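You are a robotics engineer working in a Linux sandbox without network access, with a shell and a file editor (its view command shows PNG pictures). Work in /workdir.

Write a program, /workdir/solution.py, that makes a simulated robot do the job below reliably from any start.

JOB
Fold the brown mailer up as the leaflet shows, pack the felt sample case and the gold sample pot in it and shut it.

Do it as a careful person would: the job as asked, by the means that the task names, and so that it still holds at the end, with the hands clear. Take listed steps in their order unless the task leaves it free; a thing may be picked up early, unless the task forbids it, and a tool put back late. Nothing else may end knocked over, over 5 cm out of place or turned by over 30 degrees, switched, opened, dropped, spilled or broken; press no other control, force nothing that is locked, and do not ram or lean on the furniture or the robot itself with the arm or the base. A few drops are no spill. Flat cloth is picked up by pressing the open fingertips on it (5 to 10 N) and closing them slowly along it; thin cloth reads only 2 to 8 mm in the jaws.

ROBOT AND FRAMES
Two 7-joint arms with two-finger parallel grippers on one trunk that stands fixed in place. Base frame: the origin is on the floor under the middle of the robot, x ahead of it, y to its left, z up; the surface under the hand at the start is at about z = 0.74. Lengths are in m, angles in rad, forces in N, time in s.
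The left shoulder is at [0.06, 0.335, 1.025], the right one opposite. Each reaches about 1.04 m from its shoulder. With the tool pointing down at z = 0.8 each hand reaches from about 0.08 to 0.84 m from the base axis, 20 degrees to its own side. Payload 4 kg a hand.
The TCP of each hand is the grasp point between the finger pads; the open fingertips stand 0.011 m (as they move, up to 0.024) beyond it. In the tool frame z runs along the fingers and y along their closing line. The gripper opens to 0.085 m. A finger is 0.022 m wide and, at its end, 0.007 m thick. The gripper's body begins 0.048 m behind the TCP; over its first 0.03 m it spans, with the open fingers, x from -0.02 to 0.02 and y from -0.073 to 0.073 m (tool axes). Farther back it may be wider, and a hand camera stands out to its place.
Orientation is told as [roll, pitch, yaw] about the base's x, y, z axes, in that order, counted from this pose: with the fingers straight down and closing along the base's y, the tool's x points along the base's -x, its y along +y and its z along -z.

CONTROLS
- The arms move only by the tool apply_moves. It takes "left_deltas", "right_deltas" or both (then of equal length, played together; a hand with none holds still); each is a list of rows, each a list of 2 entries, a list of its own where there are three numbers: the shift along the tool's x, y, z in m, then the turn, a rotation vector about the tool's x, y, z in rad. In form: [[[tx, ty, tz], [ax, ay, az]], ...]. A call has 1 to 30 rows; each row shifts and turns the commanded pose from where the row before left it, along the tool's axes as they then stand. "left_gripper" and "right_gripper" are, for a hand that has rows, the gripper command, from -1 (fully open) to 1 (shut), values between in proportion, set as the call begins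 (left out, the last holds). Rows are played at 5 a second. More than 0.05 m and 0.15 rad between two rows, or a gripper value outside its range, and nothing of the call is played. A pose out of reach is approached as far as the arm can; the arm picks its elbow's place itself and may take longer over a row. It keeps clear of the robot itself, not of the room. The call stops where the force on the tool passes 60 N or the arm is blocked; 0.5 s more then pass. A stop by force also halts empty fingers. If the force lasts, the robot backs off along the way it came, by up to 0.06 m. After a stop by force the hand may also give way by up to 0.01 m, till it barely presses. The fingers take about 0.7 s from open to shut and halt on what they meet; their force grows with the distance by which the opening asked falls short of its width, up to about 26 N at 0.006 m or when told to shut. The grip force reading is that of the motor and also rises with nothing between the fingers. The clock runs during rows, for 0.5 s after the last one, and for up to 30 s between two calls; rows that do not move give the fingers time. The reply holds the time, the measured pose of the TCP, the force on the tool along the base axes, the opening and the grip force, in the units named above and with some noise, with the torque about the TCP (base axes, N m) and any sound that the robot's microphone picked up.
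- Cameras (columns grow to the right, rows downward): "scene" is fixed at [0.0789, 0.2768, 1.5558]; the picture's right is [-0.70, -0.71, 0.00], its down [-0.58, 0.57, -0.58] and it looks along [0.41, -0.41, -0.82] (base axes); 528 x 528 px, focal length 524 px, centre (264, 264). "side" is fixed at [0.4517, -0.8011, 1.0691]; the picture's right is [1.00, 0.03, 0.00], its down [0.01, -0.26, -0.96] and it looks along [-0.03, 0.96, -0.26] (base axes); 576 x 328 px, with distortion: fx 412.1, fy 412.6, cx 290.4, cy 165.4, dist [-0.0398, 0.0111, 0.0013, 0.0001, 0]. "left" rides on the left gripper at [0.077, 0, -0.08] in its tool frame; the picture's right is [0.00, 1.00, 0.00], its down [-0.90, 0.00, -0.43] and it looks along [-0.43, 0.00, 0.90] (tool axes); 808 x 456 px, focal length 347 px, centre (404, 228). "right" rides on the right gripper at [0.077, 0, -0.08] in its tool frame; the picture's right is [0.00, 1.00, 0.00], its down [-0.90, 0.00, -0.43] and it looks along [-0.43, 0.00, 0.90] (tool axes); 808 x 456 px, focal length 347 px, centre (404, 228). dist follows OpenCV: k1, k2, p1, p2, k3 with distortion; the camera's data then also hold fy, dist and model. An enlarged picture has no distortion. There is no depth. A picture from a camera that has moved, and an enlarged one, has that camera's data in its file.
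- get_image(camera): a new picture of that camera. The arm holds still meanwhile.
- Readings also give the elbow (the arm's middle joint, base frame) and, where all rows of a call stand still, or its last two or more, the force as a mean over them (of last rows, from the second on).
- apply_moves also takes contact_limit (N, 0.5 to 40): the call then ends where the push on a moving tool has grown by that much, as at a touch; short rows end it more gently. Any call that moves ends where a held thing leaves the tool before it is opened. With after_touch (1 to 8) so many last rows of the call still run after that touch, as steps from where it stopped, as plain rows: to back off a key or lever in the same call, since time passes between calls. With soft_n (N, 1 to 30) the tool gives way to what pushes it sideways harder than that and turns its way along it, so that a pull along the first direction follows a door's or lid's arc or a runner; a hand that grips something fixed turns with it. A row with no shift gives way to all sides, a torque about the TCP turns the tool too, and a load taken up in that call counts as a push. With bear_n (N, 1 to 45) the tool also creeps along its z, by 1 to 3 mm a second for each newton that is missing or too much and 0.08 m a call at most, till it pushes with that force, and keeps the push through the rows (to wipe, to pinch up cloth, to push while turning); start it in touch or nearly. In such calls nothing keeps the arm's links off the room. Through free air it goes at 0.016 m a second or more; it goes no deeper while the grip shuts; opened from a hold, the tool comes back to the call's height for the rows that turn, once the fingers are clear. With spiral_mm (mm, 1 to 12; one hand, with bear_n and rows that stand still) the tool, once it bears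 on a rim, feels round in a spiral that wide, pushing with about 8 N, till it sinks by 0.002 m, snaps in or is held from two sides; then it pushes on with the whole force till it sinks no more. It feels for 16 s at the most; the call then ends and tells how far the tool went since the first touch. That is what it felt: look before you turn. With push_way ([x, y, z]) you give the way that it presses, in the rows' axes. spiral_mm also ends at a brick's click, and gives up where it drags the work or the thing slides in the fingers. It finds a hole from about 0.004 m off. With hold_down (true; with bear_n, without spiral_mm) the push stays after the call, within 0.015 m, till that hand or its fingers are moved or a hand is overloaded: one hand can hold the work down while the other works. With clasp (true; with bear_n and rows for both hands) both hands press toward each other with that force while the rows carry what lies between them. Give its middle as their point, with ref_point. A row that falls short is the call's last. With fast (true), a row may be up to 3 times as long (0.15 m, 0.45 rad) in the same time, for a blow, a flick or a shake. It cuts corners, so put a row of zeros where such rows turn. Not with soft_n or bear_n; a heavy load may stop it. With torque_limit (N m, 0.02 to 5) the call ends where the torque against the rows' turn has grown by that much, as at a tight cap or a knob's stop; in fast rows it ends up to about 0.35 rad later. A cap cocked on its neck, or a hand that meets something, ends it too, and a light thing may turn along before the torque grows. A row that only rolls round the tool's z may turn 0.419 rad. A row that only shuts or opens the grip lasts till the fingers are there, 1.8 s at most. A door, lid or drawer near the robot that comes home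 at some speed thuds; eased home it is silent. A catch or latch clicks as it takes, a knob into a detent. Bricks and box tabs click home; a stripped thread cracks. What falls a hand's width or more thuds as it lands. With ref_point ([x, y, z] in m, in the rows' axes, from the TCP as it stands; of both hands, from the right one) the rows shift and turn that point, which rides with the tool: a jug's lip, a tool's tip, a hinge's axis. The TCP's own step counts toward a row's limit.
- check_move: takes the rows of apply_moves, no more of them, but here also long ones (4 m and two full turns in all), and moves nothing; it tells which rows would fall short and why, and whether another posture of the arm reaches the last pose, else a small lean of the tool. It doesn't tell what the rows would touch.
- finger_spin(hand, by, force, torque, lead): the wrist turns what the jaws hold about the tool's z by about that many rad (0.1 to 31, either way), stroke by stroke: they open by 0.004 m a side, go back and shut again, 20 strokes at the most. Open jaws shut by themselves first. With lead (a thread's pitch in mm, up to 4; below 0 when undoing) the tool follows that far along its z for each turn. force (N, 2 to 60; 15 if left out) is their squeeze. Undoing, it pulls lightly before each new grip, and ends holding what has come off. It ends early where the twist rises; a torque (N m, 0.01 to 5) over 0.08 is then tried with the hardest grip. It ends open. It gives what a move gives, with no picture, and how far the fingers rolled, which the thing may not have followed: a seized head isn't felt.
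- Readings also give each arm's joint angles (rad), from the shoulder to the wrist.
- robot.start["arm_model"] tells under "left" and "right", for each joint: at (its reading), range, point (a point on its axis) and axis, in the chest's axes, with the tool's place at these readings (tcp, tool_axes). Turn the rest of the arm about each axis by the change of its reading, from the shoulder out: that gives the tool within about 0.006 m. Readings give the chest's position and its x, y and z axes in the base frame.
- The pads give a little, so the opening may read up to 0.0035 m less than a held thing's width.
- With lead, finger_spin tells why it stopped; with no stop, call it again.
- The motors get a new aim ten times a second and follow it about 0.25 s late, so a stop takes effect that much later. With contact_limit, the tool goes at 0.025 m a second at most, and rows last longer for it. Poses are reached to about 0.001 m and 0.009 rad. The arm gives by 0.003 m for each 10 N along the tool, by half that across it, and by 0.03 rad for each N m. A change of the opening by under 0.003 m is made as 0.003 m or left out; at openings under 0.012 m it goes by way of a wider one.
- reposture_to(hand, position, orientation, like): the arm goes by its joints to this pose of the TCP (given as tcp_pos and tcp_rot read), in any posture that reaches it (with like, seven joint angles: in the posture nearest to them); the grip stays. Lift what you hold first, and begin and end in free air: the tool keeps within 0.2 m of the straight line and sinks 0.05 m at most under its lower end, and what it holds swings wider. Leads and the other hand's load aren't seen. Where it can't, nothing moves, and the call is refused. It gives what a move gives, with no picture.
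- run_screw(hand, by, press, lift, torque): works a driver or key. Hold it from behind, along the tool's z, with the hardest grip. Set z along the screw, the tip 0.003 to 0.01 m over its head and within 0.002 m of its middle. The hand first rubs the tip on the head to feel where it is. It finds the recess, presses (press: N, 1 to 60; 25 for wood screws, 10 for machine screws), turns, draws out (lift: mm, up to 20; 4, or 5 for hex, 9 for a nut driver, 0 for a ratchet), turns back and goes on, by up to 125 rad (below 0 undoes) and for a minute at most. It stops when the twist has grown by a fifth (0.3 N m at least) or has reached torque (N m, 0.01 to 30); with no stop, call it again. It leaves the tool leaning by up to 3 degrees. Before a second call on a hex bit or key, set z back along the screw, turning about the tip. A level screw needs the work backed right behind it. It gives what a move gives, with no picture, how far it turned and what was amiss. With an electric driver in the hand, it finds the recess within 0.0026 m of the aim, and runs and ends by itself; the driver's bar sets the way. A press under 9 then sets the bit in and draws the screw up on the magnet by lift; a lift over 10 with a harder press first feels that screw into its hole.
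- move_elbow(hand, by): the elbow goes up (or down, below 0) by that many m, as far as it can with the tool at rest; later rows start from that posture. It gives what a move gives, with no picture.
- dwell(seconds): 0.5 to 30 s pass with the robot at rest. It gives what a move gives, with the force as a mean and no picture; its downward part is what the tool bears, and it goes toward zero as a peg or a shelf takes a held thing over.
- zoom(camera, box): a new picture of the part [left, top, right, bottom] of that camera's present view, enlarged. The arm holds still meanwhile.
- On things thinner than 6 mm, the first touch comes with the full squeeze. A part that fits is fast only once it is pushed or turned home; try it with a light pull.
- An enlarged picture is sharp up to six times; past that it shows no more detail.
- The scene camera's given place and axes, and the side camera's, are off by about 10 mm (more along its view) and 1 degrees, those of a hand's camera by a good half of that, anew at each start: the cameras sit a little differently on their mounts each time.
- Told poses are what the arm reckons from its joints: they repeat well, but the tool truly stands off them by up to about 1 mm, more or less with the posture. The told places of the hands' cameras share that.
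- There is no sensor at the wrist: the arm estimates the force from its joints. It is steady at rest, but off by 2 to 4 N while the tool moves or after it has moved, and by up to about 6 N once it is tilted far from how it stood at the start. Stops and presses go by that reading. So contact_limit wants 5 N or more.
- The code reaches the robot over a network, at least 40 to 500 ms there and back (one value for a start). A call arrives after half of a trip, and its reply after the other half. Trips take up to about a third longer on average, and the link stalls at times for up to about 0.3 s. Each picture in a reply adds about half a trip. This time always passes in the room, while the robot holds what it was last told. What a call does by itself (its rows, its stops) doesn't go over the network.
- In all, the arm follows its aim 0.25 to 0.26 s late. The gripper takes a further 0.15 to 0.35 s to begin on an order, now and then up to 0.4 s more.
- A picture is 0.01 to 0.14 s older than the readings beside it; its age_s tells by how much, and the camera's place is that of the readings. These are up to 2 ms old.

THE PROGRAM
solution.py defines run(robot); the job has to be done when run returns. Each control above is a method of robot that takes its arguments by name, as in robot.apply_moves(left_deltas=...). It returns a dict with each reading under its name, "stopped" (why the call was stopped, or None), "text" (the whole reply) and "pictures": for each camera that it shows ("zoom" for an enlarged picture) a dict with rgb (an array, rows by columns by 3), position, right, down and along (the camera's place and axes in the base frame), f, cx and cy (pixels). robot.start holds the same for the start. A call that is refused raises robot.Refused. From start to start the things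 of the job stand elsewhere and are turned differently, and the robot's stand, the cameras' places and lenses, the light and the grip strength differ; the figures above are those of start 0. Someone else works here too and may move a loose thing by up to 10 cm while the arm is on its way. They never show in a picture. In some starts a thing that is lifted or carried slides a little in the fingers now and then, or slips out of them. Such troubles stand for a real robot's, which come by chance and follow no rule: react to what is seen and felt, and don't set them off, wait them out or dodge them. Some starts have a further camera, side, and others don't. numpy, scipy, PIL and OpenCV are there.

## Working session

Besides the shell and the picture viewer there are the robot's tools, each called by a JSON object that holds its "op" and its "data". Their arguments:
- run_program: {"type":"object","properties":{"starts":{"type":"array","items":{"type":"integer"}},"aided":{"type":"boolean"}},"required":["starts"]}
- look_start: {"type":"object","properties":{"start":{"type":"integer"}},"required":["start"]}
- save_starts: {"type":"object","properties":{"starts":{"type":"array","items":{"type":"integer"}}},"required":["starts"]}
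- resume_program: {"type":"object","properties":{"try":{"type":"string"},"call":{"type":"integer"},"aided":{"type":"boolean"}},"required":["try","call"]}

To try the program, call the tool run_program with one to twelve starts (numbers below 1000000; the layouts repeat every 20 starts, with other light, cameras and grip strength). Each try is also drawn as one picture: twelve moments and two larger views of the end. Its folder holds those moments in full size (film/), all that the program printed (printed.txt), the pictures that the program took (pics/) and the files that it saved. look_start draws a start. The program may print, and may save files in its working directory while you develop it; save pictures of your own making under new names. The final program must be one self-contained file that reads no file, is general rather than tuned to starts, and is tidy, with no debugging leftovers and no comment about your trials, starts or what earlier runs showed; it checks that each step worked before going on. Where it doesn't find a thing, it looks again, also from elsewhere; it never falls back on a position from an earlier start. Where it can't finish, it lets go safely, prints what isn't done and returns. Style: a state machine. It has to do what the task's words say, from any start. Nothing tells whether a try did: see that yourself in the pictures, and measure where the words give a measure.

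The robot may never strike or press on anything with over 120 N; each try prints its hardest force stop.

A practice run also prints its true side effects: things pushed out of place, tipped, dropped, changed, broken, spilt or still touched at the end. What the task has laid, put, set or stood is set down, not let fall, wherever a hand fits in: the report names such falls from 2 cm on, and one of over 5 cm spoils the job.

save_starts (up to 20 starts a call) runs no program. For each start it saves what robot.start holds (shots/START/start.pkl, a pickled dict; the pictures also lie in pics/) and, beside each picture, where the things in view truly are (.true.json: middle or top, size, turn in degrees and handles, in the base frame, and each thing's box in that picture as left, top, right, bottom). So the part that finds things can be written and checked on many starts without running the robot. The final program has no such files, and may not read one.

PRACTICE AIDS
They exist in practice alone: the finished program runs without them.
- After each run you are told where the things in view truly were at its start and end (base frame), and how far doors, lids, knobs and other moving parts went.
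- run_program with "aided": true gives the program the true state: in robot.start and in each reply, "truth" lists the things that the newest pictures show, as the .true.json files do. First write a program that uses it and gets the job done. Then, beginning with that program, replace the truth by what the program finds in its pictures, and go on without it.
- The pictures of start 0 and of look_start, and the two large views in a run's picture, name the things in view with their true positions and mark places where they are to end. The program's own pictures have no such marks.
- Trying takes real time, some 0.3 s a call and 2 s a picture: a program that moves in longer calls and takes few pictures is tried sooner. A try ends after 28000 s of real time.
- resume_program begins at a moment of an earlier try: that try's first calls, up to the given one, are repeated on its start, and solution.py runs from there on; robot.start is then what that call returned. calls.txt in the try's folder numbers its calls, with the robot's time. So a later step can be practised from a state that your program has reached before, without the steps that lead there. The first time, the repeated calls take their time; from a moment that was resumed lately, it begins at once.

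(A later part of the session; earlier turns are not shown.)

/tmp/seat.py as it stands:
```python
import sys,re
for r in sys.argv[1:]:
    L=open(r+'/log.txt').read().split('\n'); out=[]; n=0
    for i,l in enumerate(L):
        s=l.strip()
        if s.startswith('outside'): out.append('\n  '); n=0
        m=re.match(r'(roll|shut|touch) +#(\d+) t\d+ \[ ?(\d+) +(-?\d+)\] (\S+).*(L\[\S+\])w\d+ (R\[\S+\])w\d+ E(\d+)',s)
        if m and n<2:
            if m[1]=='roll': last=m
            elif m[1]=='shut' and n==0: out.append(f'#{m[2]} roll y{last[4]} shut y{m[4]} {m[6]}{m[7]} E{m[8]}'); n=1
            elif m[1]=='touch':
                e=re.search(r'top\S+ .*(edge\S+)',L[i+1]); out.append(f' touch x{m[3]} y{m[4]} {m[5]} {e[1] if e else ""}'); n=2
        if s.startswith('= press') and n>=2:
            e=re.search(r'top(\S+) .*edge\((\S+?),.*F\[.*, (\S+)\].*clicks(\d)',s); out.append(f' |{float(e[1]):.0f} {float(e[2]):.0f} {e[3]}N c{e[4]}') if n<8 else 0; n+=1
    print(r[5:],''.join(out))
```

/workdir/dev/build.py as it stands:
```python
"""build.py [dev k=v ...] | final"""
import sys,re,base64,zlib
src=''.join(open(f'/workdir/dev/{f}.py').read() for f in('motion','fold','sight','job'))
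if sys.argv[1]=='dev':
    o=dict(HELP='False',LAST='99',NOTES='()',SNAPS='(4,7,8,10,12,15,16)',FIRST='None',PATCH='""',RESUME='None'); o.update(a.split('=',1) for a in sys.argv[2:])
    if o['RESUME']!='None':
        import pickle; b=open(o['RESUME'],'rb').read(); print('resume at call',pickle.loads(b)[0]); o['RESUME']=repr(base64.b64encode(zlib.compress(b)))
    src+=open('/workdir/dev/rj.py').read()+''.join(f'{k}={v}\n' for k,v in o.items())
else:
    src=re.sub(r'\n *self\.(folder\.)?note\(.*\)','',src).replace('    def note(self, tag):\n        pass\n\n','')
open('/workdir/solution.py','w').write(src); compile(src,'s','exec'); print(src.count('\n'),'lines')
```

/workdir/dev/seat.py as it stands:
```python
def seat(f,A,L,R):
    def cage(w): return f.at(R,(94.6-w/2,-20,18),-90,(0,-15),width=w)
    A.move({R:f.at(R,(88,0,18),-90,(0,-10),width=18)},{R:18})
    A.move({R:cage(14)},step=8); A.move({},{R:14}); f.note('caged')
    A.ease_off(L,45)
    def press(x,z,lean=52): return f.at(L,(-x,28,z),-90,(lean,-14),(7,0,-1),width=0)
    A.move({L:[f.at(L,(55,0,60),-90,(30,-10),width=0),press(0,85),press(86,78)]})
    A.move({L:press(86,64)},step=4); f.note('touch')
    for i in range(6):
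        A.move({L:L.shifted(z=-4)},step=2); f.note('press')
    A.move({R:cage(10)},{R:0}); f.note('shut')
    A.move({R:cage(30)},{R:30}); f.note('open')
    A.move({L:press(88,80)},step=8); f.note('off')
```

{"op": "resume_program", "data": {"try": "051_start402", "call": 370, "aided": true}}

```text
start 402: the program ran to its end; ended at 1276 s after 398 calls; force stops 0; side effects: none; picture: runs/057_start402/film.png
truly, at the start (base frame, m): brown mailer middle [0.383, 0.05, 0.741], turned -116.0 degrees; felt sample case middle [0.542, 0.289, 0.748], turned 125.0 degrees; brown mailer inside top [0.387, 0.049, 0.743], turned -116.0 degrees; gold sample pot middle [0.633, -0.181, 0.748], turned 118.0 degrees; brown mailer right lid wing middle [0.493, -0.117, 0.741], turned to 0.0 degrees (shut 90.0, open 0.0); brown mailer right back ear middle [0.41, -0.09, 0.741], turned to 0.0 degrees (shut 90.0, open 0.0); brown mailer left inner wall middle [0.465, 0.22, 0.741], turned to 0.0 degrees (shut 90.0, open 0.0); brown mailer tuck flap middle [0.61, -0.058, 0.741], turned to -0.0 degrees (shut 90.0, open 0.0); brown mailer left wall top middle [0.451, 0.191, 0.741], turned to 0.0 degrees (shut 90.0, open 0.0); brown mailer lid middle [0.537, -0.023, 0.741], turned to -0.0 degrees (shut 90.0, open 0.0); brown mailer left outer wall middle [0.436, 0.161, 0.741], turned to -0.0 degrees (shut 90.0, open 0.0); brown mailer right inner wall middle [0.302, -0.119, 0.741], turned to 0.0 degrees (shut 90.0, open 0.0); brown mailer back wall middle [0.461, 0.013, 0.741], turned to -0.0 degrees (shut 90.0, open 0.0); brown mailer left front ear middle [0.356, 0.19, 0.741], turned to -0.0 degrees (shut 90.0, open 0.0); brown mailer right wall top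 middle [0.316, -0.09, 0.741], turned to 0.0 degrees (shut 90.0, open 0.0); brown mailer right outer wall middle [0.33, -0.061, 0.741], turned to -0.0 degrees (shut 90.0, open 0.0)
truly, at the end (base frame, m): brown mailer middle [0.408, 0.004, 0.798], turned -145.0 degrees; felt sample case middle [0.466, 0.03, 0.773], turned -55.0 degrees; brown mailer inside top [0.409, 0.002, 0.794], turned -145.0 degrees; gold sample pot middle [0.396, -0.021, 0.766], turned 41.0 degrees; brown mailer front wall middle [0.421, -0.016, 0.857], turned to 89.7 degrees (shut 90.0, open 0.0); brown mailer left front ear middle [0.496, 0.035, 0.832], turned to 89.5 degrees (shut 90.0, open 0.0); brown mailer left inner wall middle [0.496, 0.029, 0.8], turned to 95.5 degrees (shut 90.0, open 0.0); brown mailer left outer wall middle [0.501, 0.034, 0.8], turned to 89.6 degrees (shut 90.0, open 0.0); brown mailer right wall top middle [0.368, -0.097, 0.803], turned to 76.7 degrees (shut 90.0, open 0.0); brown mailer right front ear middle [0.349, -0.069, 0.832], turned to 89.5 degrees (shut 90.0, open 0.0); brown mailer right lid wing middle [0.392, -0.154, 0.755], turned to 0.9 degrees (shut 90.0, open 0.0); brown mailer left wall top middle [0.515, 0.007, 0.803], turned to 83.7 degrees (shut 90.0, open 0.0); brown mailer right outer wall middle [0.348, -0.075, 0.8], turned to 89.7 degrees (shut 90.0, open 0.0); brown mailer right inner wall middle [0.355, -0.072, 0.801], turned to 102.4 degrees (shut 90.0, open 0.0); brown mailer tuck flap middle [0.521, -0.157, 0.752], turned to -30.8 degrees (shut 90.0, open 0.0); brown mailer lid middle [0.476, -0.093, 0.755], turned to 1.5 degrees (shut 90.0, open 0.0)
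truly, parts that move: brown mailer right lid wing turns from 90 (shut) to 0 (open) degrees: 0 at the start, 0 to 1.1 on the way, 0.9 at the end; brown mailer right back ear turns from 90 (shut) to 0 (open) degrees: 0 at the start, 0 to 89.6 on the way, 89.5 at the end; brown mailer left inner wall turns from 90 (shut) to 0 (open) degrees: 0 at the start, 0 to 95.5 on the way, 95.5 at the end; brown mailer tuck flap turns from 90 (shut) to 0 (open) degrees: -0 at the start, -34.4 to 3.9 on the way, -30.8 at the end; brown mailer left wall top turns from 90 (shut) to 0 (open) degrees: 0 at the start, 0 to 91.4 on the way, 83.7 at the end; brown mailer lid turns from 90 (shut) to 0 (open) degrees: -0 at the start, -6.1 to 1.5 on the way, 1.5 at the end; brown mailer left outer wall turns from 90 (shut) to 0 (open) degrees: -0 at the start, -0 to 89.6 on the way, 89.6 at the end; brown mailer right inner wall turns from 90 (shut) to 0 (open) degrees: 0 at the start, 0 to 103.1 on the way, 102.4 at the end
Trouble at 'pack the felt sample case': the side wall is not between the fingers
Trouble at 'pack the felt sample case': the fingers meet something beside the felt sample case
Trouble at 'pack the felt sample case': the felt sample case does not lie still in sight
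Trouble at 'pack the felt sample case': the mailer is not in sight
Trouble at 'pack the felt sample case': the mailer is not in sight
Not done: pack the felt sample case, pack the gold sample pot, stand the lid up, fold the wings in, bend the tuck flap, shut the lid.
```

```bash
cd /workdir; grep -v "repost" runs/057_start402/log.txt | bash /tmp/lg | sed -E 's/ E[0-9]+ q6 \[[^]]*\]//' | cut -c1-130 | head -40;  python dev/build.py dev 'SNAPS=()' RESUME=runs/051_start403/state10.pkl FIRST=10 LAST=10
```

```text
    spot case True [433.9  71.4  20.7] [432.  71. 748.] 21.0 0
    spot case True [433.3  70.9  20.7] [432.  71. 748.] 21.0 0
  drawn    #369 t641 [447 -55] -89.0 0 rtop83 rin96 L[0,-2,6]w0 R[-2,1,2]w0
    spot case True [432.5 140.9  20.6] [431. 141. 748.] 20.0 0
  picked   #376 t651 [447 -55] -89.0 0 rtop83 rin96 L[1,0,0]w42 R[-2,1,2]w0
    spot case True [447.  -29.3  21.1] [446. -29. 751.] 21.0 0
packed     #390 t666 [447 -55] -89.0 0 tuck4 rtop83 L[1,1,0]w77 R[-2,1,2]w0
  drawn    #397 t682 [448 -54] -89.0 0 rtop83 rin98 L[-1,-6,4]w0 R[-2,7,2]w10 missl[-2,-4,3,0,0,0] missr[2,2,0,0,0,0]
    spot case True [458.3  -1.2  14.8] [458.   0. 751.] 14.0 0
    spot case True [470.2  -8.2   9.8] [469.  -8. 751.] 9.0 0
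    spot case True [470.   -8.2  10. ] [469.  -8. 751.] 9.0 0
  drawn    #426 t727 [446 -58] -89.0 0 rtop81 rin99 L[2,2,4]w0 R[-1,0,2]w10
    spot case True [440.7 -26.8  11.5] [440. -26. 751.] 11.0 0
    spot case True [440.8 -26.6  11.5] [440. -26. 751.] 11.0 0
  picked   #439 t746 [445 -54] -90.0 0 rtop80 rin99 L[1,0,1]w42 R[-1,0,1]w30
    spot case True [447.1 -32.2  20.9] [446. -32. 751.] 21.0 0
    spot  pot True [ 414.7 -341.1    0. ] [ 414. -339.  748.] 118.0 0
    spot  pot True [ 415.7 -340.4    0. ] [ 414. -339.  748.] 118.0 0
  picked   #463 t780 [445 -54] -90.0 0 rtop80 rin99 L[1,1,0]w77 R[-2,1,2]w44
    see #466 True 1 [ 2.1 -0.3  0.3] n99 e0.5 b0.000 d0.3 0.3s
    spot  pot True [448.5 -92.1   0. ] [446. -91. 751.] 141.0 0
TROUBLE the side wall is not between the fingers
trouble    #477 t799 [445 -54] -90.0 0 rtop80 rin99 L[2,0,0]w34 R[-2,2,2]w76
    q [ 1.4  0.6  0.6  2.2  0.1  0.2 -1. ] [ 0.6  0.5 -0.1  1.7  0.2  0.9  1.5]
    spot case True [446.1 -33.2  21.1] [446. -32. 751.] 21.0 0
packed     #490 t813 [445 -54] -90.0 0 rtop80 rin99 L[0,0,0]w34 R[-1,0,0]w76
  drawn    #500 t838 [446 -52] -90.0 0 rtop80 rin101 L[-2,-7,3]w0 R[1,5,1]w10 missl[-2,-5,2,0,0,0] missr[1,3,1,0,0,0]
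    spot case True [458.7  -0.9  16.3] [458.   0. 751.] 16.0 0
    spot case True [472.6  -6.9  10.6] [471.  -6. 751.] 10.0 0
    spot case True [472.3  -6.8  10.7] [471.  -6. 751.] 10.0 0
  drawn    #529 t884 [444 -57] -90.0 0 rtop79 rin102 L[2,1,2]w0 R[-1,1,2]w10 missl[3,1,2,0,0,0]
    spot case True [432.5 -24.9  13.6] [431. -24. 751.] 13.0 0
    spot case True [432.8 -24.8  14.1] [431. -24. 751.] 13.0 0
  drawn    #547 t910 [444 -57] -90.0 0 rtop78 rin102 L[-1,0,4]w0 R[-2,0,3]w9
    spot case True [448.3 -32.6  13.9] [447. -32. 751.] 13.0 0
TROUBLE the fingers meet something beside the felt sample case
trouble    #557 t923 [444 -56] -90.0 0 rtop77 rin102 L[1,1,2]w54 R[-2,1,1]w30
    q [ 0.6  0.8 -0.4  1.6  0.6  0.8  1.7] [ 0.7  0.2  0.4  2.4 -0.2  0.3 -0.1]
    spot case True [447.7 -33.   13.8] [447. -32. 751.] 13.0 0
packed     #573 t942 [444 -56] -90.0 0 tuck-3 rtop77 rin102 L[1,0,0]w54 R[-2,1,2]w30
resume at call 283
1773 lines
```

{"op": "resume_program", "data": {"try": "051_start403", "call": 283, "aided": true}}

```text
start 403: the program ran to its end; ended at 509 s after 58 calls; force stops 0; side effects: none; picture: runs/058_start403/film.png
truly, at the start (base frame, m): brown mailer middle [0.463, 0.006, 0.741], turned -63.0 degrees; felt sample case middle [0.538, 0.293, 0.748], turned -128.0 degrees; brown mailer inside top [0.466, 0.008, 0.743], turned -63.0 degrees; gold sample pot middle [0.429, -0.277, 0.748], turned 36.0 degrees; brown mailer left back ear middle [0.487, 0.147, 0.741], turned to 0.0 degrees (shut 90.0, open 0.0); brown mailer left lid wing middle [0.57, 0.176, 0.741], turned to 0.0 degrees (shut 90.0, open 0.0); brown mailer left inner wall middle [0.379, 0.175, 0.741], turned to 0.0 degrees (shut 90.0, open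 0.0); brown mailer left wall top middle [0.393, 0.146, 0.741], turned to 0.0 degrees (shut 90.0, open 0.0); brown mailer left outer wall middle [0.408, 0.117, 0.741], turned to -0.0 degrees (shut 90.0, open 0.0); brown mailer right front ear middle [0.438, -0.134, 0.741], turned to -0.0 degrees (shut 90.0, open 0.0); brown mailer back wall middle [0.54, 0.045, 0.741], turned to -0.0 degrees (shut 90.0, open 0.0); brown mailer lid middle [0.615, 0.083, 0.741], turned to -0.0 degrees (shut 90.0, open 0.0); brown mailer right outer wall middle [0.518, -0.104, 0.741], turned to -0.0 degrees (shut 90.0, open 0.0); brown mailer left front ear middle [0.336, 0.071, 0.741], turned to -0.0 degrees (shut 90.0, open 0.0); brown mailer right wall top middle [0.532, -0.133, 0.741], turned to 0.0 degrees (shut 90.0, open 0.0); brown mailer right inner wall middle [0.547, -0.162, 0.741], turned to 0.0 degrees (shut 90.0, open 0.0)
truly, at the end (base frame, m): brown mailer middle [0.453, -0.047, 0.741], turned -88.0 degrees; felt sample case middle [0.538, 0.293, 0.748], turned -128.0 degrees; brown mailer inside top [0.457, -0.047, 0.743], turned -88.0 degrees; gold sample pot middle [0.395, -0.32, 0.748], turned 36.0 degrees; brown mailer lid middle [0.513, -0.045, 0.855], turned to -1.0 degrees (shut 90.0, open 0.0); brown mailer right lid wing middle [0.517, -0.148, 0.856], turned to 1.0 degrees (shut 90.0, open 0.0); brown mailer tuck flap middle [0.514, -0.045, 0.936], turned to 4.0 degrees (shut 90.0, open 0.0); brown mailer right wall top middle [0.457, -0.137, 0.801], turned to 82.5 degrees (shut 90.0, open 0.0); brown mailer back wall middle [0.51, -0.045, 0.771], turned to 89.0 degrees (shut 90.0, open 0.0); brown mailer right inner wall middle [0.457, -0.134, 0.772],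 turned to 96.7 degrees (shut 90.0, open 0.0); brown mailer right back ear middle [0.489, -0.136, 0.77], turned to 89.5 degrees (shut 90.0, open 0.0); brown mailer right outer wall middle [0.457, -0.141, 0.771], turned to 89.6 degrees (shut 90.0, open 0.0); brown mailer right front ear middle [0.425, -0.139, 0.77], turned to 89.5 degrees (shut 90.0, open 0.0); brown mailer front wall middle [0.396, -0.049, 0.771], turned to 89.1 degrees (shut 90.0, open 0.0); brown mailer left wall top middle [0.45, 0.043, 0.8], turned to 91.1 degrees (shut 90.0, open 0.0); brown mailer left front ear middle [0.418, 0.042, 0.77], turned to 89.5 degrees (shut 90.0, open 0.0)
truly, parts that move: brown mailer left back ear turns from 90 (shut) to 0 (open) degrees: 0 at the start, 0 to 90 on the way, 89.5 at the end; brown mailer left lid wing turns from 90 (shut) to 0 (open) degrees: 0 at the start, -1.5 to 1.4 on the way, -1.4 at the end; brown mailer left inner wall turns from 90 (shut) to 0 (open) degrees: 0 at the start, -15.8 to 108.9 on the way, 88.2 at the end; brown mailer left wall top turns from 90 (shut) to 0 (open) degrees: 0 at the start, -0.8 to 98 on the way, 91.1 at the end; brown mailer left outer wall turns from 90 (shut) to 0 (open) degrees: -0 at the start, -0.1 to 90.4 on the way, 89.5 at the end; brown mailer right front ear turns from 90 (shut) to 0 (open) degrees: -0 at the start, -0 to 89.5 on the way, 89.5 at the end; brown mailer back wall turns from 90 (shut) to 0 (open) degrees: -0 at the start, -0 to 89 on the way, 89 at the end; brown mailer lid turns from 90 (shut) to 0 (open) degrees: -0 at the start, -1.3 to 0.5 on the way, -1 at the end
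```

```bash
cd /workdir; python /tmp/seat.py runs/058*
```

```text
058_start403 
  #326 roll y-53 shut y-52 L[2,-7,2]R[0,4,30] E117 touch x453 y-47 -88.0 edge(89.2,63.1) |72 88 17N c0 |94 87 37N c2
```

```bash
cd /workdir; ls dev runs | head -150; wc -l dev/*.py; cat dev/build.py
```

```text
dev:
base.py
build.py
e1.py
e2.py
e3.py
e4.py
ed.py
fold.py
geo.py
handpics.py
ik.py
job.py
k1.py
k2.py
k3.py
k4.py
k5.py
k6.py
l1.py
l2.py
l3.py
l4.py
l45.py
l5.py
l6.py
lay.py
lg
lh
lj.py
lrun.py
lsim.py
motion.py
old
old41
real.py
rect.py
rect2.py
rj.py
s1.py
s2.py
s3.py
s4.py
seat.py
seq.py
sight.py
sm
t1.py
t2.py
t3.py
true_poses.npy
v1.py
v2.py
wall.py

runs:
002_start14
003_start14
004_start14
005_start14
006_start14
007_start14
008_start14
009_start14
010_start14
011_start14
012_start14
013_start14
014_start14
015_start14
016_start14
017_start14
018_start14
019_start0
020_start14
021_start14
022_start14
023_start14
024_start14
025_start14
026_start14
027_start14
028_start14
029_start14
030_start14
030_start17
031_start14
031_start17
032_start14
032_start17
033_start14
034_start14
035_start14
036_start0
036_start1
036_start15
036_start16
036_start17
036_start19
036_start2
036_start3
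036_start5
036_start7
037_start100
037_start103
037_start105
037_start115
037_start116
037_start117
038_start120
038_start123
038_start125
038_start135
038_start136
038_start137
039_start120
040_start120
041_start201
041_start202
041_start204
041_start206
041_start207
041_start208
041_start216
041_start217
042_start202
043_start202
044_start309
044_start310
044_start311
044_start312
044_start313
044_start314
044_start318
044_start319
045_start309
046_start309
047_start309
048_start311
049_start311
050_start311
051_start400
051_start402
051_start403
051_start407
051_start409
051_start413
051_start414
051_start416
052_start403
    72 dev/base.py
    11 dev/build.py
    30 dev/e1.py
    17 dev/e2.py
    20 dev/e3.py
    26 dev/e4.py
     4 dev/ed.py
   494 dev/fold.py
    28 dev/geo.py
    17 dev/handpics.py
    33 dev/ik.py
   542 dev/job.py
    49 dev/k1.py
    19 dev/k2.py
    17 dev/k3.py
    16 dev/k4.py
    19 dev/k5.py
    23 dev/k6.py
     7 dev/l1.py
     7 dev/l2.py
     7 dev/l3.py
     6 dev/l4.py
    16 dev/l45.py
     8 dev/l5.py
     6 dev/l6.py
    21 dev/lay.py
    53 dev/lj.py
    21 dev/lrun.py
   243 dev/lsim.py
   272 dev/motion.py
    63 dev/real.py
    19 dev/rect.py
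    21 dev/rect2.py
   102 dev/rj.py
    14 dev/s1.py
    15 dev/s2.py
    15 dev/s3.py
    17 dev/s4.py
    13 dev/seat.py
    43 dev/seq.py
   356 dev/sight.py
     9 dev/t1.py
    12 dev/t2.py
    19 dev/t3.py
    42 dev/v1.py
    15 dev/v2.py
    15 dev/wall.py
  2894 total
"""build.py [dev k=v ...] | final"""
import sys,re,base64,zlib
src=''.join(open(f'/workdir/dev/{f}.py').read() for f in('motion','fold','sight','job'))
if sys.argv[1]=='dev':
    o=dict(HELP='False',LAST='99',NOTES='()',SNAPS='(4,7,8,10,12,15,16)',FIRST='None',PATCH='""',RESUME='None'); o.update(a.split('=',1) for a in sys.argv[2:])
    if o['RESUME']!='None':
        import pickle; b=open(o['RESUME'],'rb').read(); print('resume at call',pickle.loads(b)[0]); o['RESUME']=repr(base64.b64encode(zlib.compress(b)))
    src+=open('/workdir/dev/rj.py').read()+''.join(f'{k}={v}\n' for k,v in o.items())
else:
    src=re.sub(r'\n *self\.(folder\.)?note\(.*\)','',src).replace('    def note(self, tag):\n        pass\n\n','')
open('/workdir/solution.py','w').write(src); compile(src,'s','exec'); print(src.count('\n'),'lines')
```

```bash
cd /workdir; python dev/build.py dev 'SNAPS=(4,8,10,12,15,16)'; cat dev/rj.py; cat /tmp/sm; cat /tmp/lg
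```

```text
1773 lines


# ---- development helpers
import pickle, time
from PIL import Image
LOG=open('log.txt','w',buffering=1)
def log(*a): print(*a,file=LOG)
LONG={n:n+{'front':' wall','back':' wall','tuck':' flap','outer':' wall','inner':' wall'}.get(n.split()[-1],'') for n in PANELS if 'tab' not in n and n!='base'}
for _s in('left','right'): LONG[_s+' wing']=_s+' lid wing'; LONG[_s+' top']=_s+' wall top'
def short(n): w=n.split(); return n if len(w)==1 else w[0][0]+{'front':'fe','back':'be','outer':'out','inner':'in'}.get(w[1],w[1])
class Spy:
    def __init__(s,robot): s.r=robot; s.start=robot.start; s.Refused=robot.Refused; s.n=0; s.elb=0; s.q6=[9,9]; s.T={}; s.F=0
    def __getattr__(s,k):
        def call(**a):
            q=getattr(s.r,k)(**a); s.n+=1
            if 'left_elbow' in q:
                s.elb=max(s.elb,q['left_elbow'][1]*1000); s.q6=[min(m,q[h+'_joint angles'][5]) for m,h in zip(s.q6,('left','right'))]; s.T={}
            s.T.update({t['name'].replace('brown mailer ',''):t for t in q.get('truth',[])})
            if k in('move_elbow','reposture_to'): log('  #',s.n,k[:6],a['hand'][0],'E',round(q['left_elbow'][1]*1000),np.round(q[a['hand']+'_joint angles'],1))
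            if k not in('get_image','zoom'):
                for l in q['text'].split('\n'):
                    if l.strip() and not l.startswith(('time','left_','right_','chest','left joints','right joints')) and not any(x in l for x in('as much as was asked','stops so far','left the tool','hardest press')) and k!='move_elbow' and not('contact_limit' in a and 'passed its limit' not in l and l.startswith('stopped')): log('  #',s.n,l[:170])
            return q
        return call
def true_pose(T):
    b=T['brown mailer']; K={'front wall':(0,-56.5),'back wall':(0,56.5),'left outer wall':(-93.2,0),'right outer wall':(93.2,0)}
    for k,sg in(('left',-1),('right',1)):
        if abs(T.get(k+' outer wall',{}).get('now',9))<1: K[k+' wall top']=(sg*152.3,0); K[k+' inner wall']=(sg*159.1,0)
    def f(p):
        F=Frame(p[0],p[1],0,p[2]); e=[F.world([*v,0])[:2]-np.array(T[k]['pivot'][:2])*1000 for k,v in K.items() if k in T]
        return np.concatenate(e+[p[:2]-np.array(b['centre'][:2])*1000,[p[2]-b['yaw']]])
    return least_squares(f,[b['centre'][0]*1000,b['centre'][1]*1000,b['yaw']]).x
def true_angles(T): return {n:T[l]['now'] for n,l in LONG.items() if l in T}
def run(robot):
    global Fit
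    S=Spy(robot); J=Job(S); A=J.arms; F=J.folder; imgs=[]; tracks=[]; cams={}; H={None:None,'left':J.left,'right':J.right}; nm=lambda h:h and h.name
    def snap(tag):
        name='side' if 'side' in robot.start.get('pictures',{}) else 'scene'
        if name not in cams: cams[name]=S.get_image(camera=name)['pictures'][name]
        c=cams[name]; d=(F.frame.origin+[30,0,90])/1000-c['position']; z=d@c['along']; u=d@c['right']/z*c['f']+c['cx']; v=d@c['down']/z*c['f']+c['cy']; h=.17/z*c['f']; Hh,W=c['rgb'].shape[:2]
        im=S.zoom(camera=name,box=[max(0,int(u-h*1.25)),max(0,int(v-h)),min(W-1,int(u+h*1.25)),min(Hh-1,int(v+h))])['pictures']['zoom']['rgb']
        im=cv2.resize(im,(400,320),interpolation=cv2.INTER_AREA); im=np.clip(im*(130/np.median(im)),0,255).astype('uint8'); cv2.putText(im,tag,(4,16),0,0.55,(255,0,0),2); imgs.append(im)
        f=imgs+[im*0]*(-len(imgs)%5); Image.fromarray(np.vstack([np.hstack(f[i:i+5]) for i in range(0,len(f),5)])).save('sheet.jpg',quality=88)
    def line(tag):
        T=S.T; b=T.get('brown mailer')
        log(f'{tag:10s} #{S.n} t{A.reply["time"]:.0f}',*([np.round(np.array(b['centre'][:2])*1000).astype(int),b['yaw'],b['tilt']] if b else []),' '.join(f'{short(k)}{a:.0f}' for k,a in (true_angles(T) or J.angles).items() if abs(a)>2),
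            *[f'{h.name[0].upper()}{h.force.round().astype(int).tolist()}w{h.opening:.0f}'.replace(' ','') for h in A.hands],f'E{S.elb:.0f} q6',np.round(S.q6,1),*[f'miss{h.name[0]}{(h.pose-h.aim).round().astype(int).tolist()}'.replace(' ','') for h in A.hands if h is not F.holder and abs(h.pose-h.aim).max()>2.2]); S.elb=0; S.q6=[9,9]
    def note(tag):
        if tag in NOTES: snap(tag)
        line('  '+tag)
        ta=true_angles(S.T)
        if tag in('shut','touch','press','open','light') and 'brown mailer' in S.T:
            sd='right' if not J.latched else 'left'; hp=A.left if sd=='right' else A.right; k=1 if sd=='right' else -1
            if sd+' top' in ta and sd+' inner' in ta:
                t,i=ta[sd+' top'],ta[sd+' inner']; tf=table_frame(true_pose(S.T)); ed=tf.local(hp.pose[:3]+tool_axes(hp.pose)@[0,0,tip_length(0)+1]+leaning(hp.pose[4:])@tf.axes@[-7*k,0,0])
                log(f'  = {tag:6s} top{t} in{i} tabx{93.2-6.8*sin(t)-59.9*sin(180-t-i):.1f} z{60.5+6.8*cos(t)-59.9*cos(180-t-i):.1f} f{ta.get("front")} b{ta.get("back")} tilt{S.T["brown mailer"]["tilt"]} edge({k*ed[0]:.1f},{ed[2]:.1f}) F{hp.force.round().astype(int).tolist()} w{A.other(hp).opening:.1f} clicks{A.clicks}')
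    F.note=note; track=J.track; plain=Fit; fits=[]
    def Fit(*a): fits.append(plain(*a)); return fits[-1]
    def tr(views,unsure):
        before=(F.frame.pose,dict(J.angles)); fits.clear(); t0=time.process_time(); ok=track(views,unsure); T=S.T; f=fits[-1] if not ok else next(x for x in fits if x.angles is J.angles)
        tp=true_pose(T) if 'brown mailer' in T else None; ta=true_angles(T)
        tracks.append(dict(n=S.n,cams=[(nm(h),v.position,v.axes) for v in views for h in A.hands if J.cameras[h] is v.camera],before=before,unsure=unsure,true=(tp,ta),latched=set(J.latched),open={h.name:h.opening for h in A.hands},cal={h.name:vars(J.cameras[h]) for h in A.hands}))
        pickle.dump(tracks,open('tracks.pkl','wb'))
        e=f.pose-tp if tp is not None else f.pose; off={k:(round(f.angles.get(k,0)),round(a)) for k,a in ta.items() if abs(f.angles.get(k,0)-a)>(8 if k in unsure else 20)}
        log(f'    see #{S.n}',ok,len(fits),e.round(1),f'n{f.points} e{f.error:.1f} b{f.bare:.3f} d{f.doubt.max():.1f} {time.process_time()-t0:.1f}s',*[f'{short(k)}{v}'.replace(' ','') for k,v in off.items()],*([f'{short(k)}{f.angles[k]:.0f}' for k in unsure] if tp is None else []))
        if HELP and tp is not None and(not ok or abs(e).max()>4 or any(k in unsure and abs(v[0]-v[1])>25 for k,v in off.items())):
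            log('    HELPED'); F.frame=table_frame(tp); J.angles={**J.angles,**{k:a for k,a in ta.items() if abs(a)>2 or k in J.angles}}; return True
        return ok
    J.track=tr; spot=J.spot
    def sp(item,views):
        ok=spot(item,views); t=S.T.get(item.name)
        log('    spot',item.name[-4:],ok,*([item.pose.round(1)] if ok else []),*([np.array(t['centre'])*1000,t['yaw'],t.get('tilt')] if t else [])); return ok
    J.spot=sp; names=list(J.states)
    def dump(i):
        pickle.dump((S.n,i,[vars(h) for h in A.hands],[vars(J.cameras[h]) for h in A.hands],J.angles,J.latched,vars(J.chart) if J.chart else None,*[x and x.pose for x in(J.first,J.second,F.frame)],nm(F.holder),F.held,nm(F.clamper),[(t.pose,nm(t.hand)) for t in(J.case,J.pot)]),open(f'state{i}.pkl','wb'))
    first=0
    if RESUME:
        import base64,zlib
        S.n,first,hs,cs,J.angles,J.latched,ch,a,b,c,ho,F.held,cl,its=pickle.loads(zlib.decompress(base64.b64decode(RESUME))); J.first,J.second,F.frame=map(table_frame,(a,b,c)); J.angles={**dict.fromkeys(PANELS,0),**J.angles}
        J.chart=Chart.__new__(Chart); vars(J.chart).update(ch); F.holder,F.clamper=H[ho],H[cl]
        for h,v,c in zip(A.hands,hs,cs): vars(h).update(v); vars(J.cameras[h]).update(c)
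        for t,(p,h) in zip((J.case,J.pot),its): t.pose,t.hand=p,H[h]
    if FIRST is not None: first=FIRST
    if RESUME: J.folded={k for k,a in J.angles.items() if a>50 and ('wing' in k or 'ear' in k)}
    exec(PATCH,globals(),dict(J=J,F=F,A=A,S=S,log=log,line=line,snap=snap))
    seen=set()
    def wrap(i,act):
        def go():
            if i>LAST: raise StopIteration
            if i not in seen: dump(i)
            seen.add(i); act()
            if i in SNAPS: snap(f'{i} {names[i][-16:]}')
            line(f'{i} {names[i][-12:]}')
            if i==0: log('    plan',F.frame.pose.round(),J.first.pose,J.second.pose,[c.mount.round(1) for c in J.cameras.values()])
        return go
    J.states={k:(wrap(i,v[0]),v[1] if v[1] in names[first:] else None) for i,(k,v) in enumerate(J.states.items()) if i>=first}
    retreat=J.retreat
    def rt():
        import sys; log('TROUBLE',sys.exc_info()[1]); snap('TROUBLE'); line('trouble'); log('    q',np.round(A.reply['left_joint angles'],1),np.round(A.reply['right_joint angles'],1)); retreat()
    J.retreat=rt
    try: J.run()
    except StopIteration: pass
#!/bin/bash
# summary of a run's log: troubles, odd replies, big vision errors, key states
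for r in "$@"; do echo "== $r"; python3 - $r/log.txt <<'P'
import sys,re
L=open(sys.argv[1]).read().split('\n'); E=0; out=[]
for l in L:
    m=re.search(r' E(\d+) q6',l)
    if m: E=max(E,int(m.group(1)))
    s=l.strip()
    if s.startswith('see'):
        m=re.match(r'see #\d+ (\w+) (\d) \[([^\]]*)\]',s); e=[abs(float(x)) for x in m.group(3).split()]
        off=[(k,int(a),int(b)) for k,a,b in re.findall(r'(\w+)\((-?\d+),(-?\d+)\)',s)]
        if m.group(1)=='False' or (max(e)<50 and max(e)>3.2) or any(abs(a-b)>27 for k,a,b in off): out.append(s)
    elif s.startswith(('TROUBLE','trouble','HELPED')): out.append(s)
    elif s.startswith('#') and not re.search('move_e|repost|click|: row 1$',s): out.append(s)
    elif re.match(r'(8|10|14|15|16) |bent.*lid',s):
        keys={'8':'rtop|rin','10':'ltop|lin','14':'.wing','15':'lid|tuck','16':'lid|tuck|.top','bent':'lid|tuck'}[s.split()[0]]
        out.append('>'+s.split()[0]+':'+' '.join(re.findall(r'\b(?:%s)-?\d+'%keys,s))+(' '+' '.join(re.findall(r'#\d+ t\d+',s)) if s.startswith('16') else ''))
t=''
for o in out:
    o=re.sub(r' [lr](fe|be|out)(8[5-9]|9[0-4])| (back|front)(8[6-9]|9[01])|; the commanded.*| \(the readings.*|approached as far as the arm can: |\(1 is at the shoulder\)','',o)[:170]
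    t+=(' '+o) if o[0]=='>' else '\n  '+o+'\n'
print(re.sub('\n+','\n',t).strip('\n'),'Emax',E)
P
done
grep -v "^    see.*True [12] \[[ -]*[01]\.[0-9]* [ -]*[01]\.[0-9]* [ -]*0\.[0-9]* *\].*s$" | grep -v "out of reach, approached as far as the arm can: row 1$" | sed -E 's/ [lr](fe|be|out|top|in)(8[5-9]|9[0-4])//g; s/ (back|front)(8[6-9]|9[01])//g; s/; the commanded.*//; s/ \(the readings.*//; s/approached as far as the arm can: //; s/\(1 is at the shoulder\)//' | cut -c1-190
```

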